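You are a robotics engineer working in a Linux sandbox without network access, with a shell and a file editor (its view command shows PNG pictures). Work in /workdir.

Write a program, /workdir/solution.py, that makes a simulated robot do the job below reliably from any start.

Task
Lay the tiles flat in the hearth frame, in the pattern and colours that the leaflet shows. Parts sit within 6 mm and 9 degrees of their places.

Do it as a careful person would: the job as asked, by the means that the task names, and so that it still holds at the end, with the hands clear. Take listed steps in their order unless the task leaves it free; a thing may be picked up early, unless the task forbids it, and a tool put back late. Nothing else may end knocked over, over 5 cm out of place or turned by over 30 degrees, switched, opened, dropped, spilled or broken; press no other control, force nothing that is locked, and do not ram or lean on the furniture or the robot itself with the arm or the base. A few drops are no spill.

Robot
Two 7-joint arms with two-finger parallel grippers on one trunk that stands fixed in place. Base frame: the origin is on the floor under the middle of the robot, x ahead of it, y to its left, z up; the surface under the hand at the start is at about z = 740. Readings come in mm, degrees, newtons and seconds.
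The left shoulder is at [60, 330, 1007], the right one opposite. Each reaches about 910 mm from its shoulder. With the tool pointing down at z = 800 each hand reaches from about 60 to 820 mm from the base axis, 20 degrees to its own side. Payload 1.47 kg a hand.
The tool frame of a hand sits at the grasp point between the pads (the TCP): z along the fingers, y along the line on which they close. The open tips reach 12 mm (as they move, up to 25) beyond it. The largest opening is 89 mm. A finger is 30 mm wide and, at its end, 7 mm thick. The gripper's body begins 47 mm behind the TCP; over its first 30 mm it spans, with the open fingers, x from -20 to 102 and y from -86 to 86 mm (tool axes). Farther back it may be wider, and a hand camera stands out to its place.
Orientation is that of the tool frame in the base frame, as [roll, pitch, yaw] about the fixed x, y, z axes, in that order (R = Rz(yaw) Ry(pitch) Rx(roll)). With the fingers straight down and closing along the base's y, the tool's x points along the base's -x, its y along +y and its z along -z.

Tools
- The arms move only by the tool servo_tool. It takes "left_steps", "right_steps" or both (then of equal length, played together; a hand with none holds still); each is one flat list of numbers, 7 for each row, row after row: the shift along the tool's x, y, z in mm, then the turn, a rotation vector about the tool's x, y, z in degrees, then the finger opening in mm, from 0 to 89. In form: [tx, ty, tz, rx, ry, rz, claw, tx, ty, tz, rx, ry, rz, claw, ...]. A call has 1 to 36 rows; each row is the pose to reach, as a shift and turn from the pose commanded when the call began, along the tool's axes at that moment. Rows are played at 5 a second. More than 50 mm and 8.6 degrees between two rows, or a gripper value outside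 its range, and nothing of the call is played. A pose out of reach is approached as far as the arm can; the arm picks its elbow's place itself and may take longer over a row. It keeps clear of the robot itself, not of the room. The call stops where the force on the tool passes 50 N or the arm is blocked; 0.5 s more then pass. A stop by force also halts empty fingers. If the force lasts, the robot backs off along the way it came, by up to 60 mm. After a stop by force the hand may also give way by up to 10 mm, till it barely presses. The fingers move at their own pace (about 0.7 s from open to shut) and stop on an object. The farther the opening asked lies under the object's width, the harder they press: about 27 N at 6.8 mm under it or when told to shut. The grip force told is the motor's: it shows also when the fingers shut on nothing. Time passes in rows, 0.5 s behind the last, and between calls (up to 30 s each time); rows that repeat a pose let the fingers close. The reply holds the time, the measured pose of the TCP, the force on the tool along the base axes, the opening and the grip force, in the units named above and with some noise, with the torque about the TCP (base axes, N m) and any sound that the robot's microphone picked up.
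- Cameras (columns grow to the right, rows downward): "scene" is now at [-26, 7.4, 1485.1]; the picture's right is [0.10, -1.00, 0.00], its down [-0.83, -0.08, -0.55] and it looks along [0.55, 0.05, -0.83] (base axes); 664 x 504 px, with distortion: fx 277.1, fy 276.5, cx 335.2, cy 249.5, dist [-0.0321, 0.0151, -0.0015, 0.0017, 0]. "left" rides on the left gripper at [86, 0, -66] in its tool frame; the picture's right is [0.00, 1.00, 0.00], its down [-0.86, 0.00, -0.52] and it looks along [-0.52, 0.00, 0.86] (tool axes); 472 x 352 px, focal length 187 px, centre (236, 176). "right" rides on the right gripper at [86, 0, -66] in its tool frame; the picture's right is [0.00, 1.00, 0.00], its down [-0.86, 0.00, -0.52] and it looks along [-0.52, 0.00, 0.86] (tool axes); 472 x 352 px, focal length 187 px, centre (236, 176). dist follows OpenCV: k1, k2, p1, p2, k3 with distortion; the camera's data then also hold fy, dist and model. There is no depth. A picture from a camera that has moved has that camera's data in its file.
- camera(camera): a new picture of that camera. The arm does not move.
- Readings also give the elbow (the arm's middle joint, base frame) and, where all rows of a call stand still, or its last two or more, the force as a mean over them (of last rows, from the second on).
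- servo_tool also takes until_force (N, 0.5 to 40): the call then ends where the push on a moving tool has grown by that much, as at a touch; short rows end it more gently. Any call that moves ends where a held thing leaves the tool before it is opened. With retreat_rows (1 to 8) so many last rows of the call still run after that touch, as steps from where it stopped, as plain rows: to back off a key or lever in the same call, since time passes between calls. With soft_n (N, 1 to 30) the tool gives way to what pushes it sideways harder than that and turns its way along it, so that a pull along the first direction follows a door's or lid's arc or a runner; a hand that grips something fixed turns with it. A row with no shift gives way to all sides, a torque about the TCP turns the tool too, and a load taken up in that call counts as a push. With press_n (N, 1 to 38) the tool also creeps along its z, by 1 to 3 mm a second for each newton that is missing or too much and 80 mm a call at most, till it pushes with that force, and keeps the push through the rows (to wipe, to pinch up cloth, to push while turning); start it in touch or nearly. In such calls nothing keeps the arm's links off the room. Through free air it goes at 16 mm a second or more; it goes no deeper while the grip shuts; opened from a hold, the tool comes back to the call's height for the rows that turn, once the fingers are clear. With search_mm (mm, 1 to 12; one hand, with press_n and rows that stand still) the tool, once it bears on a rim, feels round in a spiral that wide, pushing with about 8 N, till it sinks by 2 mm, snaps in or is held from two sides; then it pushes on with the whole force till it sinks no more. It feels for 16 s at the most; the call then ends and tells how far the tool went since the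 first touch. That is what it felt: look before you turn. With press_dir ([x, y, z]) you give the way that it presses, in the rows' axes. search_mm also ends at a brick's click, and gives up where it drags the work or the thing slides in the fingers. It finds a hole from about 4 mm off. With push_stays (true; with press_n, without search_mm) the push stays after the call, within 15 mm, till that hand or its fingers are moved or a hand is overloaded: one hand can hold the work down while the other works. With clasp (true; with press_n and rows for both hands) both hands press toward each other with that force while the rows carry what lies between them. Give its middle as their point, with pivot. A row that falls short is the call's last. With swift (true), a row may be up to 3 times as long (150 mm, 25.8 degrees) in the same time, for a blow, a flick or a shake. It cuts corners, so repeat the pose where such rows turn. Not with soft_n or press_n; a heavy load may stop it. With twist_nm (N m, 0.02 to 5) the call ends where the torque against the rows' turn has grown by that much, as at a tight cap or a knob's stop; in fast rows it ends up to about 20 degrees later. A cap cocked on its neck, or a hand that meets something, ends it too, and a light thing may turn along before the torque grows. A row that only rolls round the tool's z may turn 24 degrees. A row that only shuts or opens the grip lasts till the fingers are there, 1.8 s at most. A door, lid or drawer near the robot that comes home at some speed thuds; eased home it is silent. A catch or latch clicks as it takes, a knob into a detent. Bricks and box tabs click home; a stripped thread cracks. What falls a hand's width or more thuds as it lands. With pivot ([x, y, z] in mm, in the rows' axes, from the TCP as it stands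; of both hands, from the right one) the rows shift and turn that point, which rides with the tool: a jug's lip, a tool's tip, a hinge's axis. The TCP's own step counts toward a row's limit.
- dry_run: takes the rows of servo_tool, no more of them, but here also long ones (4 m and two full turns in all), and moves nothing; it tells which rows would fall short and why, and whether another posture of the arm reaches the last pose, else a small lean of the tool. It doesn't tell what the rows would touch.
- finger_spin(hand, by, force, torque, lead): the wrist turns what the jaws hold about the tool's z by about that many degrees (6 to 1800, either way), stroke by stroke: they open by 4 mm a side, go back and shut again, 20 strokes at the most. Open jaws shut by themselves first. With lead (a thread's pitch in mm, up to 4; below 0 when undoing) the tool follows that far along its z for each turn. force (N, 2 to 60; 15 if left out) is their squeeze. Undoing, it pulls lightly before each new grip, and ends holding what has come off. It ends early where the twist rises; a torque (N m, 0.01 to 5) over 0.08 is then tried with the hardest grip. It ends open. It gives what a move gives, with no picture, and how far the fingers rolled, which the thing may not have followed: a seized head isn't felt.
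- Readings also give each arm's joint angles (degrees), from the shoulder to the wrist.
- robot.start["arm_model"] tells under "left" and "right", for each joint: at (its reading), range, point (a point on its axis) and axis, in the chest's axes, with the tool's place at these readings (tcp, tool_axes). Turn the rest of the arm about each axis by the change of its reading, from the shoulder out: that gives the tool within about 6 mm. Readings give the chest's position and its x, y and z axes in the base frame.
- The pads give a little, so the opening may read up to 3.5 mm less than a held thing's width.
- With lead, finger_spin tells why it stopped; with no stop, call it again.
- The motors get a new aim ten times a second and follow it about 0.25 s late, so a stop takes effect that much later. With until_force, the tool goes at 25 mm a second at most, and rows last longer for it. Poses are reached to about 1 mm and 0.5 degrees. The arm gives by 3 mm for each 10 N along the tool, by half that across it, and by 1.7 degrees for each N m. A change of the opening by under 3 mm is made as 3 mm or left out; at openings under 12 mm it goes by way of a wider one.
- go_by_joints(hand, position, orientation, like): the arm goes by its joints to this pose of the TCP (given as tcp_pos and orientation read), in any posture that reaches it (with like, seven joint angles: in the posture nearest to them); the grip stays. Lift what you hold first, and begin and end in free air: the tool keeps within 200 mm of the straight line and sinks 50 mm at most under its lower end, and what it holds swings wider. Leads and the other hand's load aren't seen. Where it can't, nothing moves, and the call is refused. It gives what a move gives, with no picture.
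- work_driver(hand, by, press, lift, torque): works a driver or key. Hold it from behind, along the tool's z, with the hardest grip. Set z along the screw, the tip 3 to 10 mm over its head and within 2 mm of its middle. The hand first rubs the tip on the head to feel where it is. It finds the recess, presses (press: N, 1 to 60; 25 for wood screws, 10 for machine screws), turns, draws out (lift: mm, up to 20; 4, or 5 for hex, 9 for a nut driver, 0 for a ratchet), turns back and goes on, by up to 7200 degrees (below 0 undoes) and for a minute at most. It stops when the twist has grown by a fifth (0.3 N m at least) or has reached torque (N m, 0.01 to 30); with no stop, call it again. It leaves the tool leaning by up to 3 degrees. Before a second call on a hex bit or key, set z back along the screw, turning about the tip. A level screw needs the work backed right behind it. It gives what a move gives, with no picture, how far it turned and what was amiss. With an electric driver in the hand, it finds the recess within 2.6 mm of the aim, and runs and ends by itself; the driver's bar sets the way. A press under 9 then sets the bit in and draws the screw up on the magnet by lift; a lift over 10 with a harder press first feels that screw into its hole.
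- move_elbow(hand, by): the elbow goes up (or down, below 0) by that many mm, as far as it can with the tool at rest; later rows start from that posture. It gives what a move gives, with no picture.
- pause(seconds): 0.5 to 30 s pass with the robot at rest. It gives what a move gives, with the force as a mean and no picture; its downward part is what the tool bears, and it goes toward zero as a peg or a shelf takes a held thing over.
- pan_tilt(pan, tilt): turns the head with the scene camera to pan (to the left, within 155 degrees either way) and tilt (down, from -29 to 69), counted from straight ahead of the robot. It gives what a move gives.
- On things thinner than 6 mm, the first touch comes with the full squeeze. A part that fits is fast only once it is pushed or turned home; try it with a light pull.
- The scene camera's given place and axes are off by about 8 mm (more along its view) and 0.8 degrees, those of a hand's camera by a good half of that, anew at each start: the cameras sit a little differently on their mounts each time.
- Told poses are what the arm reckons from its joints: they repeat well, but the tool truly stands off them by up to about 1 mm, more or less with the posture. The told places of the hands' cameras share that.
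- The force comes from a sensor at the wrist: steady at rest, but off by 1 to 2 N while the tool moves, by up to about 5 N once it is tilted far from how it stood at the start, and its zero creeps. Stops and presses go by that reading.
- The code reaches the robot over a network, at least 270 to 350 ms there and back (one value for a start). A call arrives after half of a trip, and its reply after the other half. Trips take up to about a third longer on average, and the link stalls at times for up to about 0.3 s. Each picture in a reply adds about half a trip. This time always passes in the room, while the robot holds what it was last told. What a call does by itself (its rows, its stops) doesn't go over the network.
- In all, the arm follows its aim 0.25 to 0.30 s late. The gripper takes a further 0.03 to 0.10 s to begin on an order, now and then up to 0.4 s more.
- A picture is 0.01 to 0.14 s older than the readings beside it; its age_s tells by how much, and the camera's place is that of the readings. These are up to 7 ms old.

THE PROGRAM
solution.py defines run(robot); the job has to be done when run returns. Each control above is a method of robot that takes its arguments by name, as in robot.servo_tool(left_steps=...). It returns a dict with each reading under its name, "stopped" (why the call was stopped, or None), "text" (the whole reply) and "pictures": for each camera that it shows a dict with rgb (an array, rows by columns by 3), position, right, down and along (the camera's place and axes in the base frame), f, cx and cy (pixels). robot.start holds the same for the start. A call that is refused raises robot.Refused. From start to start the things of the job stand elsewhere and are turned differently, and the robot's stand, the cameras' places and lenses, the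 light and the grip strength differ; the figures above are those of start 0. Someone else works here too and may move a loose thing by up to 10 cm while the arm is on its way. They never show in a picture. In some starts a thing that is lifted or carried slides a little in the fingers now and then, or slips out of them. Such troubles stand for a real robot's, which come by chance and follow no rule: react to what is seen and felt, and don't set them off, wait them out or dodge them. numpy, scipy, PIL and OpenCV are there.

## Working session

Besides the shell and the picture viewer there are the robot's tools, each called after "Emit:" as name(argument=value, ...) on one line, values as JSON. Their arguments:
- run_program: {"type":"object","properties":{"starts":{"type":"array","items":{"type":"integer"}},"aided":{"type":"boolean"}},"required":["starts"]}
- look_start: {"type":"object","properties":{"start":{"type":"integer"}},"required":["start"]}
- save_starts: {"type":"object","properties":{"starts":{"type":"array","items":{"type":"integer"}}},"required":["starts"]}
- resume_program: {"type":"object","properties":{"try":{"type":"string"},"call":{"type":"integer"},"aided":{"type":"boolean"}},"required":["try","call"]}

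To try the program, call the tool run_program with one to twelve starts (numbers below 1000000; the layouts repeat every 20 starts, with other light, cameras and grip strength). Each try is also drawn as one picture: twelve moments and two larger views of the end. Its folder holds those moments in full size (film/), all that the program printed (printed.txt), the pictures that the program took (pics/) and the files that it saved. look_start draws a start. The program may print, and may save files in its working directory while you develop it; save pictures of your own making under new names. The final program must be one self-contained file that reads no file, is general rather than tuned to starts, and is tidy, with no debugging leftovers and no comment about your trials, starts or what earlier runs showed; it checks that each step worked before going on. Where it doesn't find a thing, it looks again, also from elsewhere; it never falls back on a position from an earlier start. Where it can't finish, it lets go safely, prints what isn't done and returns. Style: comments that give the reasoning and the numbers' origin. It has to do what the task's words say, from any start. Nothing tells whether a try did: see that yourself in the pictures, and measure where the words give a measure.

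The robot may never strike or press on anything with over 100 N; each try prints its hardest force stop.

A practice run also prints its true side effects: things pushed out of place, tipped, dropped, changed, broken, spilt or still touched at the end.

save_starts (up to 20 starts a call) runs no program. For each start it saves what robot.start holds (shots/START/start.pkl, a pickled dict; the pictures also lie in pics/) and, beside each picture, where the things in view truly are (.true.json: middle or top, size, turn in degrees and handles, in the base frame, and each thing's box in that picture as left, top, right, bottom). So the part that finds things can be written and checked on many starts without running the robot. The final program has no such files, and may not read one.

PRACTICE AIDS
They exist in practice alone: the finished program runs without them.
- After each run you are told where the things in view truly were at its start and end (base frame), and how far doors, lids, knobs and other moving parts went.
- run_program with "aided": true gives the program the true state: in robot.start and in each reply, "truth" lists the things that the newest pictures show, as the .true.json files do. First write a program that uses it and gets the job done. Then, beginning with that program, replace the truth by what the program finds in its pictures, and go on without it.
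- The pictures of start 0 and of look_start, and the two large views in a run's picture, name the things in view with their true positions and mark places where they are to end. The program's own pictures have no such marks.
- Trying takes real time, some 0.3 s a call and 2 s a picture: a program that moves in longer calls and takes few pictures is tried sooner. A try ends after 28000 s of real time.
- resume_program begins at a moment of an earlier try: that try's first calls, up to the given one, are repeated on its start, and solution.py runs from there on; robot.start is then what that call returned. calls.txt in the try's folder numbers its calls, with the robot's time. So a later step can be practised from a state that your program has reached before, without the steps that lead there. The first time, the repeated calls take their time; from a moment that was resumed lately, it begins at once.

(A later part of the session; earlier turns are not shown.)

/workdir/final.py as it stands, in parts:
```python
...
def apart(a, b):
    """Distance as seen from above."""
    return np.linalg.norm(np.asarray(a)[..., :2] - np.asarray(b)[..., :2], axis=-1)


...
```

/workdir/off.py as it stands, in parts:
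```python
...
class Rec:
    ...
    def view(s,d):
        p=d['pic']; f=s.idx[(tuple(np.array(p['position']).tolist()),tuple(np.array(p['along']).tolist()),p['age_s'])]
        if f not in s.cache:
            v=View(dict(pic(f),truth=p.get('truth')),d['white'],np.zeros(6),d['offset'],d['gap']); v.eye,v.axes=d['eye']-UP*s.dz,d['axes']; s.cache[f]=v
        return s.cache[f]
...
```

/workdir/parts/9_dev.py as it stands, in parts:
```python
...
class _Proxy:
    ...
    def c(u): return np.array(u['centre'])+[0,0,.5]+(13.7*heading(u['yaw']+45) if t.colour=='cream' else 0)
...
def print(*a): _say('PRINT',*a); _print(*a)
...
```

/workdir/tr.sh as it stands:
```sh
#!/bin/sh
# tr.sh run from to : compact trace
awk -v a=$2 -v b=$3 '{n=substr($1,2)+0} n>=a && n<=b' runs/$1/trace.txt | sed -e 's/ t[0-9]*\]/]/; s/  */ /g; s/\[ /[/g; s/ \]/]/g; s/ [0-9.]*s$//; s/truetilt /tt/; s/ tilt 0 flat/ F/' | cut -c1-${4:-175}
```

Emit:
run_program(starts=[7,12,3,8,13,15,16,18], aided=true)

```text
start 7: the program ran to its end; ended at 1064 s after 524 calls; force stops 0; side effects: none; picture: runs/015_start7/film.png
truly, at the start (base frame, mm): square tile middle [349.0, -64.0, 758.0], turned -64.0 degrees; oblong tile middle [374.0, 336.0, 758.0], turned 29.0 degrees; triangle tile middle [345.0, 84.0, 758.0], turned -75.0 degrees; square tile middle [403.0, -123.0, 758.0], turned -2.0 degrees; oblong tile middle [562.0, 369.0, 755.0], turned 178.0 degrees; triangle tile middle [473.0, -104.0, 758.0], turned 145.0 degrees; square tile middle [538.0, -77.0, 758.0], turned -10.0 degrees; oblong tile middle [481.0, 282.0, 758.0], turned 74.0 degrees; triangle tile middle [608.0, -64.0, 758.0], turned -87.0 degrees; square tile middle [535.0, -138.0, 758.0], turned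 -92.0 degrees; oblong tile middle [548.0, 243.0, 758.0], turned 95.0 degrees; triangle tile middle [658.0, -148.0, 758.0], turned 81.0 degrees; centre tile middle [637.0, 33.0, 758.0], turned 76.0 degrees; folded orange t-shirt middle [551.0, -358.0, 769.0], turned -89.0 degrees; folded orange t-shirt middle [557.0, -353.0, 749.0], turned -91.0 degrees; hearth frame middle [490.0, 90.0, 761.0], turned -90.0 degrees
truly, at the end (base frame, mm): square tile middle [552.0, 150.0, 771.0], turned 180.0 degrees; oblong tile middle [490.0, 28.0, 771.0], turned 0.0 degrees; triangle tile middle [467.0, 110.0, 771.0], turned 89.0 degrees; square tile middle [429.0, 28.0, 771.0], turned 1.0 degrees; oblong tile middle [491.0, 151.0, 771.0], turned 180.0 degrees; triangle tile middle [468.0, 66.0, 771.0], turned 180.0 degrees; square tile middle [552.0, 28.0, 771.0], turned 0.0 degrees; oblong tile middle [428.0, 88.0, 771.0], turned 90.0 degrees; triangle tile middle [514.0, 66.0, 771.0], turned -90.0 degrees; square tile middle [428.0, 150.0, 771.0], turned -90.0 degrees; oblong tile middle [552.0, 88.0, 771.0], turned 90.0 degrees; triangle tile middle [513.0, 112.0, 771.0], turned -1.0 degrees; centre tile middle [489.0, 90.0, 771.0], turned 45.0 degrees; orange t-shirt middle [508.0, 537.0, 788.0], its own corners (two of the hem, then the upper outer ends) [[516.0, 443.0, 747.0], [489.0, 547.0, 746.0], [637.0, 456.0, 756.0], [448.0, 467.0, 745.0]], the middle of its top edge [540.0, 647.0, 749.0], 12% lying open; folded orange t-shirt middle [551.0, -358.0, 769.0], turned -89.0 degrees; laundry tote middle [530.0, 545.0, 782.0], turned -90.0 degrees
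The leaflet shows a blue centre.
Setback: the tile slipped out of the fingers.
Setback: the tile slipped out of the fingers.
Setback: the tile slipped out of the fingers.
Setback: the tile slipped out of the fingers.
All 13 tiles lie in their places.

start 12: the program ran to its end; ended at 1138 s after 498 calls; force stops 0; side effects: none; picture: runs/015_start12/film.png
truly, at the start (base frame, mm): square tile middle [408.0, -127.0, 758.0], turned 3.0 degrees; oblong tile middle [450.0, 208.0, 758.0], turned 82.0 degrees; triangle tile middle [513.0, -164.0, 758.0], turned -85.0 degrees; square tile middle [426.0, -229.0, 758.0], turned -85.0 degrees; oblong tile middle [515.0, 175.0, 758.0], turned -85.0 degrees; triangle tile middle [513.0, -239.0, 758.0], turned -92.0 degrees; square tile middle [590.0, -185.0, 758.0], turned 25.0 degrees; oblong tile middle [537.0, 272.0, 755.0], turned 148.0 degrees; triangle tile middle [658.0, -164.0, 758.0], turned -87.0 degrees; square tile middle [728.0, -188.0, 758.0], turned 151.0 degrees; oblong tile middle [707.0, 134.0, 758.0], turned -89.0 degrees; triangle tile middle [658.0, -239.0, 758.0], turned -94.0 degrees; centre tile middle [688.0, -71.0, 758.0], turned 103.0 degrees; hearth frame middle [540.0, -10.0, 761.0], turned -90.0 degrees; tiling board middle [675.0, -10.0, 746.0], turned -90.0 degrees; folded orange t-shirt middle [601.0, -458.0, 769.0], turned -89.0 degrees
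truly, at the end (base frame, mm): square tile middle [478.0, -72.0, 771.0], turned 0.0 degrees; oblong tile middle [602.0, -10.0, 771.0], turned 90.0 degrees; triangle tile middle [563.0, -33.0, 771.0], turned -90.0 degrees; square tile middle [479.0, 52.0, 771.0], turned -90.0 degrees; oblong tile middle [478.0, -11.0, 771.0], turned -90.0 degrees; triangle tile middle [518.0, -32.0, 771.0], turned -180.0 degrees; square tile middle [601.0, -72.0, 771.0], turned 0.0 degrees; oblong tile middle [540.0, -72.0, 771.0], turned 180.0 degrees; triangle tile middle [561.0, 14.0, 771.0], turned 0.0 degrees; square tile middle [601.0, 51.0, 771.0], turned -180.0 degrees; oblong tile middle [540.0, 52.0, 771.0], turned 180.0 degrees; triangle tile middle [517.0, 13.0, 771.0], turned 91.0 degrees; centre tile middle [540.0, -11.0, 771.0], turned 135.0 degrees; orange t-shirt middle [558.0, 436.0, 788.0], its own corners (two of the hem, then the upper outer ends) [[566.0, 343.0, 747.0], [539.0, 447.0, 746.0], [687.0, 356.0, 756.0], [498.0, 367.0, 745.0]], the middle of its top edge [590.0, 547.0, 749.0], 12% lying open; laundry tote middle [580.0, 445.0, 782.0], turned -90.0 degrees; folded orange t-shirt middle [601.0, -458.0, 769.0], turned -89.0 degrees
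The leaflet shows a blue centre.
Setback: the tile slipped out of the fingers.
Setback: the tile slipped out of the fingers.
Setback: the tile slipped out of the fingers.
Setback: the tile slipped out of the fingers.
All 13 tiles lie in their places.

start 3: the program ran to its end; ended at 759 s after 367 calls; force stops 0; side effects: none; picture: runs/015_start3/film.png
truly, at the start (base frame, mm): square tile middle [345.0, 73.0, 758.0], turned 169.0 degrees; oblong tile middle [384.0, 302.0, 758.0], turned -94.0 degrees; triangle tile middle [463.0, -14.0, 758.0], turned -85.0 degrees; square tile middle [376.0, -19.0, 758.0], turned -29.0 degrees; oblong tile middle [586.0, 275.0, 758.0], turned 6.0 degrees; triangle tile middle [463.0, -89.0, 758.0], turned -92.0 degrees; square tile middle [539.0, -22.0, 758.0], turned -168.0 degrees; oblong tile middle [385.0, 396.0, 758.0], turned -89.0 degrees; triangle tile middle [681.0, -11.0, 758.0], turned -171.0 degrees; square tile middle [535.0, -88.0, 758.0], turned -92.0 degrees; oblong tile middle [634.0, 379.0, 758.0], turned -85.0 degrees; triangle tile middle [608.0, -89.0, 758.0], turned -94.0 degrees; centre tile middle [671.0, 102.0, 758.0], turned 2.0 degrees; folded orange t-shirt middle [551.0, -308.0, 769.0], turned -89.0 degrees; folded orange t-shirt middle [557.0, -303.0, 749.0], turned -91.0 degrees; hearth frame middle [490.0, 140.0, 761.0], turned -90.0 degrees
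truly, at the end (base frame, mm): square tile middle [428.0, 202.0, 771.0], turned 180.0 degrees; oblong tile middle [428.0, 140.0, 771.0], turned -90.0 degrees; triangle tile middle [512.0, 117.0, 771.0], turned -90.0 degrees; square tile middle [429.0, 78.0, 771.0], turned 0.0 degrees; oblong tile middle [491.0, 201.0, 771.0], turned 0.0 degrees; triangle tile middle [467.0, 118.0, 771.0], turned -180.0 degrees; square tile middle [552.0, 78.0, 771.0], turned 180.0 degrees; oblong tile middle [490.0, 79.0, 771.0], turned 179.0 degrees; triangle tile middle [467.0, 163.0, 771.0], turned 90.0 degrees; square tile middle [552.0, 201.0, 771.0], turned 0.0 degrees; oblong tile middle [551.0, 140.0, 771.0], turned -90.0 degrees; triangle tile middle [512.0, 163.0, 771.0], turned 0.0 degrees; centre tile middle [489.0, 140.0, 771.0], turned -45.0 degrees; orange t-shirt middle [508.0, 587.0, 788.0], its own corners (two of the hem, then the upper outer ends) [[516.0, 493.0, 747.0], [489.0, 597.0, 746.0], [637.0, 506.0, 756.0], [448.0, 517.0, 745.0]], the middle of its top edge [540.0, 697.0, 749.0], 12% lying open; folded orange t-shirt middle [551.0, -308.0, 769.0], turned -89.0 degrees; laundry tote middle [530.0, 595.0, 782.0], turned -90.0 degrees
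The leaflet shows a blue centre.
Setback: the fingers missed the oblong.
All 13 tiles lie in their places.

start 8: the program ran to its end; ended at 1258 s after 590 calls; force stops 0; side effects: none; picture: runs/015_start8/film.png
truly, at the start (base frame, mm): square tile middle [271.0, -149.0, 758.0], turned -34.0 degrees; oblong tile middle [296.0, 158.0, 758.0], turned 81.0 degrees; triangle tile middle [356.0, -152.0, 758.0], turned 120.0 degrees; square tile middle [290.0, -238.0, 758.0], turned -94.0 degrees; oblong tile middle [361.0, 267.0, 757.0], turned -92.0 degrees; triangle tile middle [363.0, -239.0, 758.0], turned -92.0 degrees; square tile middle [447.0, -147.0, 758.0], turned 93.0 degrees; oblong tile middle [475.0, 266.0, 756.0], turned -11.0 degrees; triangle tile middle [525.0, -178.0, 758.0], turned 124.0 degrees; square tile middle [435.0, -238.0, 758.0], turned -92.0 degrees; oblong tile middle [431.0, 157.0, 758.0], turned 177.0 degrees; triangle tile middle [508.0, -239.0, 758.0], turned -94.0 degrees; centre tile middle [548.0, -107.0, 758.0], turned -84.0 degrees; folded orange t-shirt middle [451.0, -457.0, 769.0], turned -89.0 degrees; folded orange t-shirt middle [457.0, -453.0, 749.0], turned -91.0 degrees; hearth frame middle [390.0, -10.0, 761.0], turned -90.0 degrees
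truly, at the end (base frame, mm): square tile middle [329.0, -71.0, 771.0], turned -1.0 degrees; oblong tile middle [329.0, -11.0, 771.0], turned 90.0 degrees; triangle tile middle [368.0, -33.0, 771.0], turned 180.0 degrees; square tile middle [329.0, 52.0, 771.0], turned -90.0 degrees; oblong tile middle [452.0, -12.0, 771.0], turned -90.0 degrees; triangle tile middle [413.0, -32.0, 771.0], turned -90.0 degrees; square tile middle [451.0, -72.0, 771.0], turned 90.0 degrees; oblong tile middle [391.0, -72.0, 771.0], turned 0.0 degrees; triangle tile middle [369.0, 11.0, 771.0], turned 90.0 degrees; square tile middle [452.0, 52.0, 771.0], turned 0.0 degrees; oblong tile middle [390.0, 51.0, 771.0], turned 180.0 degrees; triangle tile middle [413.0, 13.0, 771.0], turned 1.0 degrees; centre tile middle [389.0, -9.0, 771.0], turned -45.0 degrees; orange t-shirt middle [408.0, 437.0, 788.0], its own corners (two of the hem, then the upper outer ends) [[416.0, 343.0, 747.0], [389.0, 447.0, 746.0], [537.0, 356.0, 756.0], [348.0, 368.0, 745.0]], the middle of its top edge [440.0, 547.0, 749.0], 12% lying open; laundry tote middle [430.0, 445.0, 782.0], turned -90.0 degrees; folded orange t-shirt middle [451.0, -457.0, 769.0], turned -89.0 degrees
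The leaflet shows a blue centre.
Setback: the tile slipped out of the fingers.
Setback: the right arm fell short of [345. 292. 897.].
Setback: the right arm fell short of [305. 313. 880.].
Setback: the right arm fell short of [305. 312. 882.].
Setback: the right arm fell short of [304. 312. 882.].
Setback: the tile slipped out of the fingers.
Setback: the tile slipped out of the fingers.
All 13 tiles lie in their places.

start 13: the program ran to its end; ended at 1391 s after 629 calls; force stops 0; side effects: none; picture: runs/015_start13/film.png
truly, at the start (base frame, mm): square tile middle [406.0, -157.0, 758.0], turned 69.0 degrees; oblong tile middle [595.0, 145.0, 758.0], turned -58.0 degrees; triangle tile middle [481.0, -167.0, 758.0], turned -119.0 degrees; square tile middle [396.0, -47.0, 758.0], turned -174.0 degrees; oblong tile middle [450.0, 196.0, 758.0], turned 74.0 degrees; triangle tile middle [513.0, -239.0, 758.0], turned -92.0 degrees; square tile middle [565.0, -169.0, 758.0], turned -54.0 degrees; oblong tile middle [686.0, 159.0, 758.0], turned -61.0 degrees; triangle tile middle [658.0, -164.0, 758.0], turned -87.0 degrees; square tile middle [585.0, -238.0, 758.0], turned -92.0 degrees; oblong tile middle [705.0, 256.0, 758.0], turned 152.0 degrees; triangle tile middle [658.0, -239.0, 758.0], turned -94.0 degrees; centre tile middle [713.0, -61.0, 758.0], turned -116.0 degrees; hearth frame middle [540.0, -10.0, 761.0], turned -90.0 degrees; spare tile middle [700.0, 40.0, 758.0], turned -86.0 degrees; tiling board middle [675.0, -10.0, 746.0], turned -90.0 degrees
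truly, at the end (base frame, mm): square tile middle [478.0, 51.0, 771.0], turned 90.0 degrees; oblong tile middle [601.0, -11.0, 771.0], turned -90.0 degrees; triangle tile middle [517.0, -34.0, 771.0], turned -179.0 degrees; square tile middle [478.0, -72.0, 771.0], turned -179.0 degrees; oblong tile middle [478.0, -11.0, 771.0], turned 90.0 degrees; triangle tile middle [562.0, 13.0, 771.0], turned 1.0 degrees; square tile middle [600.0, -72.0, 771.0], turned -91.0 degrees; oblong tile middle [540.0, 51.0, 771.0], turned 0.0 degrees; triangle tile middle [563.0, -33.0, 771.0], turned -89.0 degrees; square tile middle [601.0, 50.0, 771.0], turned -1.0 degrees; oblong tile middle [539.0, -72.0, 771.0], turned -180.0 degrees; triangle tile middle [516.0, 13.0, 771.0], turned 180.0 degrees; centre tile middle [538.0, -9.0, 771.0], turned -135.0 degrees; orange t-shirt middle [558.0, 436.0, 788.0], its own corners (two of the hem, then the upper outer ends) [[566.0, 343.0, 747.0], [539.0, 447.0, 746.0], [687.0, 356.0, 756.0], [498.0, 367.0, 745.0]], the middle of its top edge [590.0, 547.0, 749.0], 12% lying open; laundry tote middle [580.0, 445.0, 782.0], turned -90.0 degrees; folded orange t-shirt middle [601.0, -458.0, 769.0], turned -89.0 degrees
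The leaflet shows a blue centre.
Setback: the tile slipped out of the fingers.
Setback: the tile slipped out of the fingers.
Setback: the tile slipped out of the fingers.
Setback: the tile slipped out of the fingers.
Setback: a finger came down on something by the blue centre.
Setback: the tile slipped out of the fingers.
Setback: the tile slipped out of the fingers.
All 13 tiles lie in their places.

start 15: the program ran to its end; ended at 870 s after 414 calls; force stops 0; side effects: none; picture: runs/015_start15/film.png
truly, at the start (base frame, mm): square tile middle [378.0, -221.0, 758.0], turned 142.0 degrees; oblong tile middle [362.0, 222.0, 758.0], turned 3.0 degrees; triangle tile middle [354.0, 38.0, 758.0], turned -162.0 degrees; square tile middle [469.0, -164.0, 758.0], turned 20.0 degrees; oblong tile middle [633.0, 272.0, 756.0], turned -52.0 degrees; triangle tile middle [463.0, -239.0, 758.0], turned -92.0 degrees; square tile middle [347.0, -105.0, 758.0], turned 79.0 degrees; oblong tile middle [530.0, 267.0, 755.0], turned 180.0 degrees; triangle tile middle [608.0, -164.0, 758.0], turned -87.0 degrees; square tile middle [542.0, -225.0, 758.0], turned 49.0 degrees; oblong tile middle [566.0, 158.0, 758.0], turned 20.0 degrees; triangle tile middle [608.0, -239.0, 758.0], turned -94.0 degrees; centre tile middle [650.0, -60.0, 758.0], turned -90.0 degrees; hearth frame middle [490.0, -10.0, 761.0], turned -90.0 degrees; spare tile middle [650.0, 40.0, 758.0], turned -86.0 degrees; tiling board middle [625.0, -10.0, 746.0], turned -90.0 degrees
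truly, at the end (base frame, mm): square tile middle [552.0, 52.0, 771.0], turned 90.0 degrees; oblong tile middle [489.0, -70.0, 771.0], turned 0.0 degrees; triangle tile middle [467.0, -32.0, 771.0], turned -179.0 degrees; square tile middle [428.0, -71.0, 771.0], turned 0.0 degrees; oblong tile middle [552.0, -11.0, 771.0], turned -90.0 degrees; triangle tile middle [513.0, 12.0, 771.0], turned 0.0 degrees; square tile middle [429.0, 52.0, 771.0], turned 90.0 degrees; oblong tile middle [428.0, -11.0, 771.0], turned 90.0 degrees; triangle tile middle [513.0, -32.0, 771.0], turned -90.0 degrees; square tile middle [550.0, -72.0, 771.0], turned 90.0 degrees; oblong tile middle [491.0, 52.0, 771.0], turned 0.0 degrees; triangle tile middle [467.0, 13.0, 771.0], turned 90.0 degrees; centre tile middle [490.0, -9.0, 771.0], turned -44.0 degrees; orange t-shirt middle [508.0, 437.0, 788.0], its own corners (two of the hem, then the upper outer ends) [[516.0, 343.0, 747.0], [489.0, 447.0, 746.0], [637.0, 356.0, 756.0], [448.0, 367.0, 745.0]], the middle of its top edge [540.0, 547.0, 749.0], 12% lying open; laundry tote middle [530.0, 445.0, 782.0], turned -90.0 degrees; folded orange t-shirt middle [551.0, -458.0, 769.0], turned -89.0 degrees
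The leaflet shows a blue centre.
Setback: the square is not where it was.
All 13 tiles lie in their places.

start 16: the program ran to its end; ended at 823 s after 418 calls; force stops 0; side effects: none; picture: runs/015_start16/film.png
truly, at the start (base frame, mm): square tile middle [253.0, -113.0, 758.0], turned -24.0 degrees; oblong tile middle [290.0, 225.0, 758.0], turned -94.0 degrees; triangle tile middle [363.0, -114.0, 758.0], turned -85.0 degrees; square tile middle [290.0, -188.0, 758.0], turned -94.0 degrees; oblong tile middle [353.0, 318.0, 755.0], turned 2.0 degrees; triangle tile middle [363.0, -189.0, 758.0], turned -92.0 degrees; square tile middle [435.0, -113.0, 758.0], turned -85.0 degrees; oblong tile middle [424.0, 223.0, 758.0], turned 96.0 degrees; triangle tile middle [508.0, -114.0, 758.0], turned -87.0 degrees; square tile middle [435.0, -188.0, 758.0], turned -92.0 degrees; oblong tile middle [525.0, 278.0, 758.0], turned 159.0 degrees; triangle tile middle [508.0, -189.0, 758.0], turned -94.0 degrees; centre tile middle [547.0, -21.0, 758.0], turned 44.0 degrees; hearth frame middle [390.0, 40.0, 761.0], turned -90.0 degrees; folded orange t-shirt middle [451.0, -407.0, 769.0], turned -89.0 degrees; spare tile middle [550.0, 90.0, 758.0], turned -86.0 degrees
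truly, at the end (base frame, mm): square tile middle [330.0, -22.0, 771.0], turned 0.0 degrees; oblong tile middle [328.0, 39.0, 771.0], turned -90.0 degrees; triangle tile middle [413.0, 18.0, 771.0], turned -90.0 degrees; square tile middle [328.0, 100.0, 771.0], turned -89.0 degrees; oblong tile middle [391.0, -22.0, 771.0], turned 0.0 degrees; triangle tile middle [369.0, 17.0, 771.0], turned -179.0 degrees; square tile middle [452.0, -21.0, 771.0], turned -90.0 degrees; oblong tile middle [452.0, 39.0, 771.0], turned 90.0 degrees; triangle tile middle [413.0, 62.0, 771.0], turned 0.0 degrees; square tile middle [450.0, 102.0, 771.0], turned 0.0 degrees; oblong tile middle [391.0, 101.0, 771.0], turned 180.0 degrees; triangle tile middle [367.0, 63.0, 771.0], turned 90.0 degrees; centre tile middle [390.0, 39.0, 771.0], turned 45.0 degrees; orange t-shirt middle [408.0, 487.0, 788.0], its own corners (two of the hem, then the upper outer ends) [[416.0, 393.0, 747.0], [389.0, 497.0, 746.0], [537.0, 406.0, 756.0], [348.0, 418.0, 745.0]], the middle of its top edge [440.0, 597.0, 749.0], 12% lying open; folded orange t-shirt middle [451.0, -407.0, 769.0], turned -89.0 degrees; laundry tote middle [430.0, 495.0, 782.0], turned -90.0 degrees
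The leaflet shows a blue centre.
Setback: the oblong does not go into its place.
All 13 tiles lie in their places.

start 18: the program ran to its end; ended at 706 s after 345 calls; force stops 0; side effects: none; picture: runs/015_start18/film.png
truly, at the start (base frame, mm): square tile middle [355.0, -16.0, 758.0], turned 101.0 degrees; oblong tile middle [377.0, 294.0, 758.0], turned 52.0 degrees; triangle tile middle [440.0, 1.0, 758.0], turned -116.0 degrees; square tile middle [375.0, -76.0, 758.0], turned -73.0 degrees; oblong tile middle [465.0, 325.0, 758.0], turned -85.0 degrees; triangle tile middle [463.0, -89.0, 758.0], turned -92.0 degrees; square tile middle [535.0, -13.0, 758.0], turned -85.0 degrees; oblong tile middle [555.0, 349.0, 758.0], turned 65.0 degrees; triangle tile middle [663.0, 17.0, 758.0], turned -69.0 degrees; square tile middle [535.0, -88.0, 758.0], turned -92.0 degrees; oblong tile middle [646.0, 361.0, 758.0], turned -132.0 degrees; triangle tile middle [608.0, -89.0, 758.0], turned -94.0 degrees; centre tile middle [650.0, 90.0, 758.0], turned -90.0 degrees; hearth frame middle [490.0, 140.0, 761.0], turned -90.0 degrees; folded orange t-shirt middle [551.0, -308.0, 769.0], turned -89.0 degrees; folded orange t-shirt middle [557.0, -303.0, 749.0], turned -91.0 degrees
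truly, at the end (base frame, mm): square tile middle [428.0, 201.0, 771.0], turned 91.0 degrees; oblong tile middle [491.0, 201.0, 771.0], turned 0.0 degrees; triangle tile middle [513.0, 117.0, 771.0], turned -89.0 degrees; square tile middle [551.0, 201.0, 771.0], turned -180.0 degrees; oblong tile middle [429.0, 139.0, 771.0], turned -90.0 degrees; triangle tile middle [467.0, 116.0, 771.0], turned -180.0 degrees; square tile middle [551.0, 78.0, 771.0], turned -90.0 degrees; oblong tile middle [551.0, 139.0, 771.0], turned 90.0 degrees; triangle tile middle [513.0, 162.0, 771.0], turned 0.0 degrees; square tile middle [429.0, 78.0, 771.0], turned -89.0 degrees; oblong tile middle [490.0, 78.0, 771.0], turned -180.0 degrees; triangle tile middle [468.0, 162.0, 771.0], turned 89.0 degrees; centre tile middle [489.0, 140.0, 771.0], turned -134.0 degrees; orange t-shirt middle [508.0, 587.0, 788.0], its own corners (two of the hem, then the upper outer ends) [[516.0, 493.0, 747.0], [489.0, 597.0, 746.0], [637.0, 506.0, 756.0], [448.0, 517.0, 745.0]], the middle of its top edge [540.0, 697.0, 749.0], 12% lying open; folded orange t-shirt middle [551.0, -308.0, 769.0], turned -89.0 degrees; laundry tote middle [530.0, 595.0, 782.0], turned -90.0 degrees
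The leaflet shows a blue centre.
All 13 tiles lie in their places.
```

```bash
cd /workdir; ls runs/015_start8; cat > sm.sh <<'E'
#!/bin/sh
# sm.sh run : events only
grep -E "PRINT|STOP|SLIDE|DRAG|ASIDE|PARK|cpu|Traceback" runs/$1/trace.txt | sed -e 's/ t[0-9]*\]/]/; s/  */ /g; s/\[ /[/g; s/ \]/]/g; s/; the commanded.*//' | cut -c1-${2:-130}
E
chmod +x sm.sh; for s in 8 13 16; do echo == $s; ./sm.sh 015_start$s | grep -v STOP; done
```

```text
calls.txt
film
film.png
pics
printed.txt
rec.pkl
solution.py
trace.txt
== 8
[0] PARK left [33 -8 8 106 1 81 -140]
[1] PARK right [-71 -26 43 118 17 82 147]
[22] PARK left [39 21 7 111 -3 49 143]
[43] PRINT The leaflet shows a blue centre.
[127] PRINT Setback: the tile slipped out of the fingers.
[128] PARK right [63 -5 -18 150 -2 35 49]
[157] ASIDE
[230] PARK right [-28 18 78 138 -26 42 -21]
[233] PRINT Setback: the right arm fell short of [345. 292. 897.].
[234] PARK right [-86 -66 106 54 62 92 136]
[265] PRINT Setback: the right arm fell short of [305. 313. 880.].
[266] PARK right [60 50 6 57 -5 73 158]
[297] PRINT Setback: the right arm fell short of [305. 312. 882.].
[298] PARK right [59 50 9 57 -7 73 159]
[329] PRINT Setback: the right arm fell short of [304. 312. 882.].
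[330] PARK right [60 50 8 57 -7 73 158]
[354] PARK right [7 3 18 142 38 32 -98]
[368] ASIDE
[404] ASIDE
[459] PRINT Setback: the tile slipped out of the fingers.
[460] PARK left [-28 27 75 134 -38 45 -62]
[462] PARK left [-14 -38 -5 141 -3 77 -87]
[516] PRINT Setback: the tile slipped out of the fingers.
[517] PARK right [-14 14 38 130 -14 40 -44]
[588] PARK right [-4 3 29 142 37 31 -97]
[590] PRINT All 13 tiles lie in their places.
[590] cpu 329
== 13
[0] PARK left [29 -1 4 108 0 73 -147]
[1] PARK right [76 -40 -42 121 -26 90 -139]
[22] PARK left [55 48 -30 72 24 66 129]
[43] PRINT The leaflet shows a blue centre.
[85] PRINT Setback: the tile slipped out of the fingers.
[86] PARK right [58 15 -24 126 10 41 25]
[130] SLIDE black [479.1 -71.8 771.5] yaw -0.9 tilt 0 flat [-0.8 -1.9] 0.9
[189] PRINT Setback: the tile slipped out of the fingers.
[190] PARK right [35 40 20 87 -16 55 -18]
[235] PARK right [31 21 7 114 -4 45 -50]
[287] ASIDE
[302] PRINT Setback: the tile slipped out of the fingers.
[303] PARK left [55 40 -19 86 15 56 31]
[305] PARK left [-14 -38 -5 142 -3 77 -87]
[334] ASIDE
[439] PRINT Setback: the tile slipped out of the fingers.
[440] PARK right [41 36 -31 98 22 52 95]
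[492] PRINT Setback: a finger came down on something by the blue centre.
[493] PARK right [15 61 15 56 -15 63 -127]
[528] PRINT Setback: the tile slipped out of the fingers.
[529] PARK right [16 42 9 83 -7 56 -122]
[562] PRINT Setback: the tile slipped out of the fingers.
[563] PARK right [45 48 -34 79 28 61 108]
[627] PARK right [-1 26 20 111 20 40 -89]
[629] PRINT All 13 tiles lie in their places.
[629] cpu 362
== 16
[0] PARK left [50 -16 -12 114 -3 82 -141]
[1] PARK right [75 -41 -42 122 -26 91 -139]
[22] PARK right [49 16 6 118 -2 46 148]
[43] PRINT The leaflet shows a blue centre.
[140] SLIDE black [450.7 100.2 771.5] yaw -0.6 tilt 0 flat [-0.3 1.9] 0.9
[223] ASIDE
[255] PRINT Setback: the oblong does not go into its place.
[255] ASIDE
[260] PARK left [33 -5 -15 152 -2 33 51]
[363] PARK left [-16 16 64 133 -22 42 19]
[385] PARK left [-48 50 92 138 -60 62 -51]
[416] PARK left [9 8 24 137 34 28 -88]
[418] PRINT All 13 tiles lie in their places.
[418] cpu 162
```

```bash
cd /workdir && ./tr.sh 015_start8 165 268 150 | grep -v "locate [47]" ; echo ====; ./tr.sh 015_start16 205 300 170 | grep -v "locate [7]"
```

```text
[169] hearth 4 15 moved [-0.5 -0.2] 0.1 fit 0.95
[169] HANDLE black [422.6 -181.1 758.5] yaw -14.8 F 1 J [-3 4 27 141 37 32 -97]
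[173] locate 2 black [423.8 -182.4 758.5] yaw 165.0 F ov 0.80 cert 1.09 flat 1.50 free +0.03 (tilt 3 dz -0.9) | err [1.8 0.6 0.] 1.0 tt0
[173] take right cost 0 [423.8 -182.4 783.7] yaw -15 twist -37 [0. 0.] w 39.0 open 51 depth 5.5 True
[179] taken True gap 38.8 off [0.4 -0.7 0.3]
[179] lay [-62. 62.] yaw -0
[181] hold [-1.1 1.4 0.1] pitch 2.8 score 1.48 cert 1.32 gap 38.8 | err [-0.7 -0.3 0.1] -0.1 tt0
[181] hearth 1 8 moved [0.1 -0.2] -0.0 fit 0.91
[183] feel False [0. 0.1 0.6]
[190] hearth 2 8 moved [0.1 0.2] -0.0 fit 0.95
[190] locate 2 black [329.7 52.1 771.5] yaw -179.6 F ov 0.90 cert 1.15 flat 1.66 free +0.02 (tilt 2 dz 0.7) | err [0.7 0.1 0.] 0.4 tt0
[190] SEAT black [0.7 -0.8] [1. 0.5]
[190] HANDLE red [431.3 158.1 758.5] yaw 177.1 F 4 J [9 17 46 127 -18 43 68]
[194] locate 2 red [431.2 157.8 758.5] yaw 177.2 F ov 0.95 cert 1.24 flat 1.61 free +0.00 (tilt 2 dz -0.5) | err [0.2 0.8 0.] 0.2 tt0
[194] take right cost 0 [431.2 157.8 783.7] yaw -3 twist -56 [0. 0.] w 39.0 open 51 depth 5.5 True
[198] taken True gap 38.8 off [-0.2 0.3 0.2]
[198] lay [0. 62.] yaw -0
[200] hold [0.5 0.2 -0.4] pitch 0.7 score 1.45 cert 1.23 gap 38.8 | err [1. 0.6 -0.5] 0.7 tt0
[200] hearth 1 8 moved [0.2 -0.1] 0.1 fit 0.89
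[204] feel False [0.5 0.4 0.1]
[211] hearth 2 8 moved [-0.1 0.1] -0.0 fit 0.93
[211] locate 2 red [390.1 52.1 771.5] yaw -0.1 F ov 0.96 cert 1.43 flat 1.72 free +0.04 (tilt 1 dz 1.4) | err [0.1 1.1 0.] -0.1 tt0
[211] SEAT red [-0.9 -0.7] [1.1 0.1]
[211] HANDLE red [295.7 159.2 758.5] yaw 81.1 F 3 J [8 24 43 118 -22 46 65]
[215] locate 2 red [296.8 159.6 758.5] yaw -99.3 F ov 0.97 cert 1.32 flat 1.66 free +0.00 (tilt 1 dz 0.5) | err [0.8 1.6 0.] -0.3 tt0
[215] take right cost 2 [296.8 159.6 783.7] yaw 81 twist 16 [0. 0.] w 39.0 open 51 depth 5.5 True
[219] taken True gap 38.8 off [0.8 0.3 0.2]
[219] lay [-62. 0.] yaw 450
[221] hold [-0. 1.2 -0.7] pitch 1.3 score 1.47 cert 1.29 gap 38.8 | err [1.1 1.6 -0.5] -0.2 tt0
[221] hearth 1 8 moved [0.6 0.3] 0.1 fit 0.91
[223] feel False [0.1 1.2 -0.]
[230] hearth 2 8 moved [-0.2 0.2] -0.0 fit 0.92
[230] locate 2 red [329.7 -8.9 771.5] yaw -90.2 F ov 0.95 cert 1.59 flat 1.82 free +0.01 (tilt 1 dz 0.6) | err [0.7 2.1 0.] -0.2 tt0
[230] SEAT red [0.4 -0.1] [0.4 0.3]
[230] PARK right [-28 18 78 138 -26 42 -21]
[232] HANDLE red [361.4 268.7 756.8] yaw 88.0 tilt 16 ODD 2 J [-14 -38 -5 141 -3 77 -87]
[233] PRINT Setback: the right arm fell short of [345. 292. 897.].
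[234] PARK right [-86 -66 106 54 62 92 136]
[236] SURVEY
[250] hearth 7 120 moved [-0.9 -0.3] -0.3 fit 0.88
[250] hearth 7 8 moved [0.2 0.3] 0.2 fit 0.88
[250] survey done 14
[250] REVIEW 6
[258] hearth 4 15 moved [0.2 -0.2] -0.1 fit 0.94
[258] HANDLE red [361.1 267.6 758.4] yaw 88.7 tilt 17 ODD 2 J [7 3 17 142 38 32 -97]
[262] locate 2 red [361.4 267.8 757.6] yaw 88.1 tilt 17 ODD ov 0.96 cert 1.25 flat 1.25 free +0.24 (tilt 17 dz -0.9) | err [0.4 0.8 0.1] 0.1 tt16
[265] PRINT Setback: the right arm fell short of [305. 313. 880.].
[266] PARK right [60 50 6 57 -5 73 158]
[268] SURVEY
====
[211] hearth 2 8 moved [0.5 -0.1] 0.3 fit 0.88
[211] locate 2 red [389.4 101. 771.5] yaw 179.8 F ov 0.95 cert 1.37 flat 1.69 free +0.01 (tilt 2 dz 0.4) | err [-1.6 -0. 0.] -0.2 tt0
[211] SEAT red [0.6 -0.6] [0.8 0.4]
[211] HANDLE red [352.3 318.8 755.3] yaw -177.7 tilt 27 ODD 1 J [37 0 -2 142 0 37 36]
[215] locate 2 red [351.9 318.9 755.5] yaw -177.8 tilt 27 ODD ov 0.95 cert 1.27 flat 1.07 free +0.42 (tilt 27 dz -3.0) | err [-1.1 -0.1 0.] 0.2 tt26
[219] locate 4 red [352. 318.8 755.5] yaw -178.2 tilt 27 ODD ov 0.95 cert 1.27 flat 1.18 free +0.35 (tilt 27 dz -3.0) | err [-1. -0.2 -0.] -0.2 tt26
[219] take left cost 149 [352. 318.8 775.] yaw -88 twist -86 [0. 0.] w 80.1 open 89 depth 10.0 False
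[223] taken False gap 80.1 off [0.7 -0. 0.5]
[223] ASIDE
[225] feel True [0.5 -0.3 14.8] F [-0.1 -0.1 1.2] T [0. 0. 0.01]
[227] HANDLE red [349.8 239.4 758.5] yaw 165.3 F 1 J [45 -10 -16 157 -32 42 -50]
[231] locate 2 red [350.2 239.6 758.5] yaw 165.3 F ov 0.94 cert 1.16 flat 1.57 free +0.01 (tilt 0 dz -0.8) | err [0.2 -0.4 0.] 0.3 tt0
[231] take left cost 0 [350.2 239.6 783.7] yaw -15 twist 3 [0. 0.] w 39.0 open 51 depth 5.5 True
[235] taken True gap 39.2 off [-0.3 0.7 -1.]
[235] lay [-0. -62.] yaw 0
[237] hold [-2. 0.7 -0.6] pitch 4.6 score 1.36 cert 1.26 gap 38.8 | err [-1.8 0.5 0.2] 0.2 tt0
[237] hearth 1 8 moved [0.5 0.5] -0.1 fit 0.84
[239] feel True [-0.1 0.1 4.4] F [-0.2 0.5 0.5] T [0.01 -0.03 0.02]
[241] hold [-2.5 1. -0.5] pitch 5.3 score 1.34 cert 1.25 gap 38.8 | err [-2.4 0.6 -0.2] 0.2 tt1
[241] hearth 1 8 moved [-0.3 -0.2] 0.0 fit 0.85
[244] feel True [0.2 0.2 11.2] F [-0.6 -0.2 0.8] T [0. -0.01 0.01]
[246] hold [-1.1 1.5 0.5] pitch 1.4 score 1.36 cert 1.31 gap 38.8 | err [-1. 0.3 -0.3] 0.2 tt0
[246] hearth 1 8 moved [0. 0.6] -0.5 fit 0.85
[250] feel True [-0. -0.6 5.8] F [-0.8 0.4 1.4] T [0. -0.09 0.02]
[252] hold [-1.9 1. 0.2] pitch 3.3 score 1.35 cert 1.25 gap 38.8 | err [-2.3 0.2 -0.4] -0.3 tt1
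[252] hearth 1 8 moved [0.1 -0.4] 0.4 fit 0.85
[254] feel True [-0.3 -0.4 5.3] F [0. 0. 0.8] T [0. -0.01 0.]
[255] PRINT Setback: the oblong does not go into its place.
[255] ASIDE
[257] feel True [-0.7 0.1 15.3] F [0.8 0.1 0.6] T [-0.01 0.03 -0.01]
[260] PARK left [33 -5 -15 152 -2 33 51]
[262] SURVEY
[276] hearth 7 120 moved [0.1 -0.1] 0.2 fit 0.85
[276] hearth 7 8 moved [-0.2 -0.2] -0.3 fit 0.85
[276] survey done 14
[276] REVIEW 7
[284] hearth 4 15 moved [-0.1 0.1] 0.1 fit 0.92
[284] locate 4 black [450.1 102.1 771.5] yaw 0.3 F ov 0.89 cert 1.05 flat 1.36 free +0.02 (tilt 1 dz 0.5) | err [0.1 0.1 0.] 0.3 tt0
[284] locate 4 black [327.1 99.8 771.5] yaw 1.2 F ov 0.82 cert 1.00 flat 1.41 free +0.03 (tilt 3 dz 0.7) | err [-0.9 -0.2 0.] 0.2 tt0
[284] locate 4 black [329.1 -20.5 771.5] yaw 0.3 F ov 0.84 cert 0.89 flat 1.50 free +0.04 (tilt 7 dz 1.6) | err [-0.9 1.5 0.] 0.3 tt0
[284] locate 4 black [451.4 -20.9 771.5] yaw -0.0 F ov 0.83 cert 0.97 flat 1.54 free +0.02 (tilt 2 dz -0.4) | err [-0.6 0.1 0.] -0.0 tt0
[284] locate 4 red [451.7 39.2 771.5] yaw -89.7 F ov 0.95 cert 1.23 flat 1.58 free +0.06 (tilt 1 dz 1.4) | err [-0.3 0.2 0.] 0.3 tt0
[284] locate 4 red [390. 101.1 771.5] yaw -0.2 F ov 0.96 cert 1.22 flat 1.48 free +0.03 (tilt 0 dz 1.1) | err [-1. 0.1 0.] -0.2 tt0
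[284] locate 4 red [326.9 39.3 771.5] yaw 90.0 F ov 0.95 cert 1.35 flat 1.62 free +0.03 (tilt 1 dz 0.8) | err [-1.1 0.3 0.] 0.0 tt0
[284] HANDLE red [396.7 215.9 758.5] yaw -149.9 F 1 J [16 8 16 137 36 29 -89]
[288] locate 2 red [396.3 214.7 758.5] yaw 29.9 F ov 0.95 cert 1.24 flat 1.61 free +0.00 (tilt 1 dz 0.4) | err [-0.7 -0.3 0.] -0.1 tt0
[288] take left cost 0 [396.3 214.7 783.7] yaw 30 twist 49 [0. 0.] w 39.0 open 51 depth 5.5 True
[294] taken True gap 38.8 off [-0.8 1. 0.3]
[294] lay [-0. -62.] yaw 360
[296] hold [-1.2 0.8 -1.1] pitch 5.0 score 1.35 cert 1.26 gap 38.8 | err [-2.3 0.3 0.9] 0.4 tt1
[296] hearth 1 8 moved [0.1 0.2] -0.1 fit 0.85
[298] feel False [0.2 0.2 0.5]
```

```bash
cd /workdir && cat > z6.py <<'E'
from off import *
from lab import trueframe,truetiles
import sys
np.set_printoptions(precision=1,suppress=True)
R=Rec(sys.argv[1]); ns=list(map(int,sys.argv[2:])); imgs=[]
for r in R.rec:
    if r['kind']=='hold' and r['n'] in ns:
        v=R.view(r['views'][0]); print(r['n'],'arm',r['arm'][0],'tile',r['tile'][1],'frame',r['frame'][0][:2],round(r['frame'][1],1))
        print('   ',[(u['name'][:4],u['centre'],u['yaw'],u['tilt']) for u in v.picture['truth'] if 'centre' in u and apart(u['centre'],r['arm'][0])<75])
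        print('   est',[(o[0],o[1][:2].round(1).tolist()) for o in r['others'] if apart(o[1],r['arm'][0])<75])
        imgs.append(cv2.resize(v.picture['rgb'][60:320,60:412,::-1],None,fx=2,fy=2,interpolation=cv2.INTER_CUBIC))
cv2.imwrite('v/c.png',np.hstack(imgs[:2]))
E
python3 z6.py 015_start16 237 241 246 252 296; ./tr.sh 015_start16 40 210 150 | grep -E "SEAT|hold|lay|feel|SLIDE|locate 2 black"; ./tr.sh 015_start16 296 310
```

```text
237 arm [389.8 -21.8 819.3] tile [390.1 -21.8 795.1] frame [389.1  39.6] 0.2
    [('squa', [330.0, -22.0, 771.0], 0.0, 0), ('oblo', [390.0, -23.0, 795.0], 0.0, 0), ('squa', [452.0, -21.0, 771.0], -90.0, 0), ('hear', [390.0, 40.0, 761.0], -90.0, 0)]
   est [('black', [451.2, -21.8]), ('black', [329.0, -22.5])]
241 arm [392.  -20.4 819. ] tile [392.1 -20.4 794.8] frame [389.6  40. ] 0.2
    [('squa', [330.0, -22.0, 771.0], 0.0, 0), ('oblo', [392.0, -22.0, 795.0], 0.0, 1), ('squa', [452.0, -21.0, 771.0], -90.0, 0), ('hear', [390.0, 40.0, 761.0], -90.0, 0)]
   est [('black', [451.6, -21.4]), ('black', [329.4, -21.9])]
246 arm [393.7 -21.3 818.9] tile [394.  -21.3 794.7] frame [389.3  39.8] 0.2
    [('squa', [330.0, -22.0, 771.0], 0.0, 0), ('oblo', [394.0, -23.0, 794.0], 0.0, 0), ('squa', [452.0, -21.0, 771.0], -90.0, 0), ('hear', [390.0, 40.0, 761.0], -90.0, 0)]
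   est [('black', [451.3, -21.6]), ('black', [329.1, -22.1])]
252 arm [391.5 -20.9 818.5] tile [391.6 -20.9 794.3] frame [389.3  40.5] -0.4
    [('squa', [330.0, -22.0, 771.0], 0.0, 0), ('oblo', [392.0, -22.0, 794.0], 0.0, 1), ('squa', [452.0, -21.0, 771.0], -90.0, 0), ('hear', [390.0, 40.0, 761.0], -90.0, 0)]
   est [('black', [450.8, -21.5]), ('black', [328.5, -20.9])]
296 arm [390.9 -21.7 820.8] tile [390.8 -21.9 795.3] frame [389.2  39.9] 0.2
    [('squa', [330.0, -22.0, 771.0], 0.0, 0), ('oblo', [392.0, -23.0, 795.0], 0.0, 1), ('squa', [452.0, -21.0, 771.0], -90.0, 0), ('hear', [390.0, 40.0, 761.0], -90.0, 0)]
   est [('black', [451.4, -20.9]), ('black', [329.1, -20.5])]
[61] locate 2 black [434.2 -113.1 758.5] yaw 5.0 F ov 0.79 cert 1.10 flat 1.48 free +0.02 (tilt 1 dz -1.1) | err [-0.8 -0.1 0.] 0.0 tt0
[66] lay [62. -62.] yaw 180
[68] hold [-1.2 0.3 -0.2] pitch 2.8 score 1.36 cert 1.27 gap 39.2 | err [0. 1.9 -0.1] 0.1 tt0
[70] feel False [-0.4 0.7 -0.5]
[77] locate 2 black [451. -21.9 771.5] yaw 90.2 F ov 0.89 cert 1.24 flat 1.65 free +0.01 (tilt 1 dz -0.4) | err [-1. 0.1 0.] 0.2 tt0
[77] SEAT black [-0.2 0.4] [0.4 0.3]
[81] locate 2 black [251.8 -113.1 758.5] yaw -114.1 F ov 0.79 cert 0.95 flat 1.34 free +0.01 (tilt 5 dz 0.2) | err [-1.2 -0.1 0.] -0.1 tt0
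[85] lay [-62. -62.] yaw 360
[87] hold [-1.4 0.7 0.8] pitch 0.7 score 1.28 cert 1.19 gap 38.8 | err [-1.5 0.8 -1.1] -0.3 tt0
[91] feel False [-0. 0.4 0.7]
[98] locate 2 black [329.4 -22.2 771.5] yaw 89.5 F ov 0.92 cert 1.20 flat 1.65 free +0.01 (tilt 3 dz -0.0) | err [-0.6 -0.2 0.] -0.5 tt0
[98] SEAT black [1.6 0.2] [1.6 0.4]
[102] locate 2 black [289.2 -188.1 758.5] yaw 85.9 F ov 0.77 cert 1.12 flat 1.51 free +0.02 (tilt 2 dz -1.0) | err [-0.8 -0.1 0.] -0.1 tt0
[106] lay [-62. 62.] yaw -0
[108] hold [-1.3 0.8 0.5] pitch 0.2 score 1.30 cert 1.16 gap 38.8 | err [-1.5 0.7 -1.1] 0.0 tt0
[112] feel False [0.1 0. -0.1]
[119] locate 2 black [328.1 100.3 771.5] yaw 89.8 F ov 0.86 cert 1.04 flat 1.62 free +0.03 (tilt 2 dz 0.6) | err [0.1 0.3 0.] -1.2 tt0
[119] SEAT black [0.8 -1.3] [1.5 0.3]
[123] locate 2 black [434.1 -188. 758.5] yaw -2.0 F ov 0.80 cert 1.10 flat 1.49 free +0.03 (tilt 1 dz -1.2) | err [-0.9 0. 0.] -0.0 tt0
[128] lay [62. 62.] yaw 270
[130] hold [-0.8 0.2 -0.4] pitch 0.2 score 1.46 cert 1.39 gap 38.8 | err [-0.2 0.9 -0.2] 0.1 tt0
[133] feel False [0.1 -0.7 -0.4]
[140] locate 2 black [450.7 100.2 771.5] yaw -0.6 F ov 0.81 cert 1.00 flat 1.66 free +0.03 (tilt 2 dz 0.8) | err [-0.3 -0.8 0.] -0.6 tt0
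[140] SEAT black [0.3 -1.9] [2. 0.9]
[140] SLIDE black [450.7 100.2 771.5] yaw -0.6 F [-0.3 1.9] 0.9
[152] locate 2 black [449.6 102.2 771.5] yaw -90.1 F ov 0.80 cert 0.95 flat 1.61 free +0.04 (tilt 1 dz 1.3) | err [-0.4 0.2 0.] -0.1 tt0
[152] SEAT black [-0.8 -1.] [1.3 0.5]
[160] lay [62. 0.] yaw -90
[162] hold [-0.7 0.7 -0.4] pitch 0.6 score 0.90 cert 0.93 gap 38.8 | err [-0.7 0.4 0.1] 0.4 tt1
[164] feel False [-0.5 0. -0.2]
[171] SEAT red [-0.1 -0.2] [0.2 0.1]
[179] lay [-62. 0.] yaw 630
[181] hold [-0.9 0.9 -0.2] pitch 1.2 score 0.83 cert 0.88 gap 38.8 | err [-1.2 0.1 0.5] 0.1 tt0
[185] feel False [-0.3 0.1 -0.2]
[192] SEAT red [-0.1 -0.] [0.1 0.1]
[200] lay [0. 62.] yaw 0
[202] hold [-2. 0.5 -0.3] pitch 4.1 score 1.37 cert 1.32 gap 38.8 | err [-1.9 0.3 0.5] -0.0 tt1
[204] feel False [0.3 0. -0.3]
[296] hold [-1.2 0.8 -1.1] pitch 5.0 score 1.35 cert 1.26 gap 38.8 | err [-2.3 0.3 0.9] 0.4 tt1
[296] hearth 1 8 moved [0.1 0.2] -0.1 fit 0.85
[298] feel False [0.2 0.2 0.5]
[305] hearth 2 8 moved [0. -0.] 0.1 fit 0.86
[305] locate 2 red [390.4 -21.9 771.5] yaw -179.8 F ov 0.96 cert 1.43 flat 1.72 free +-0.00 (tilt 0 dz -0.1) | err [-0.6 0.1 0.] 0.2 tt0
[305] SEAT red [0.8 0.1] [0.9 0.1]
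[305] HANDLE cream [371. -122.3 758.5] yaw -130.0 F 4 J [14 17 34 124 -14 43 57]
[309] locate 2 cream [371.4 -122.1 758.5] yaw -130.0 F ov 0.90 cert 1.25 flat 1.72 free +0.04 (tilt 4 dz 1.9) | err [-2.1 0.7 0.] -0.0 tt0
[309] take left cost 0 [371.4 -122.1 784.5] yaw 50 twist 105 [0. 0.] w 27.4 open 39 depth 5.5 True
```

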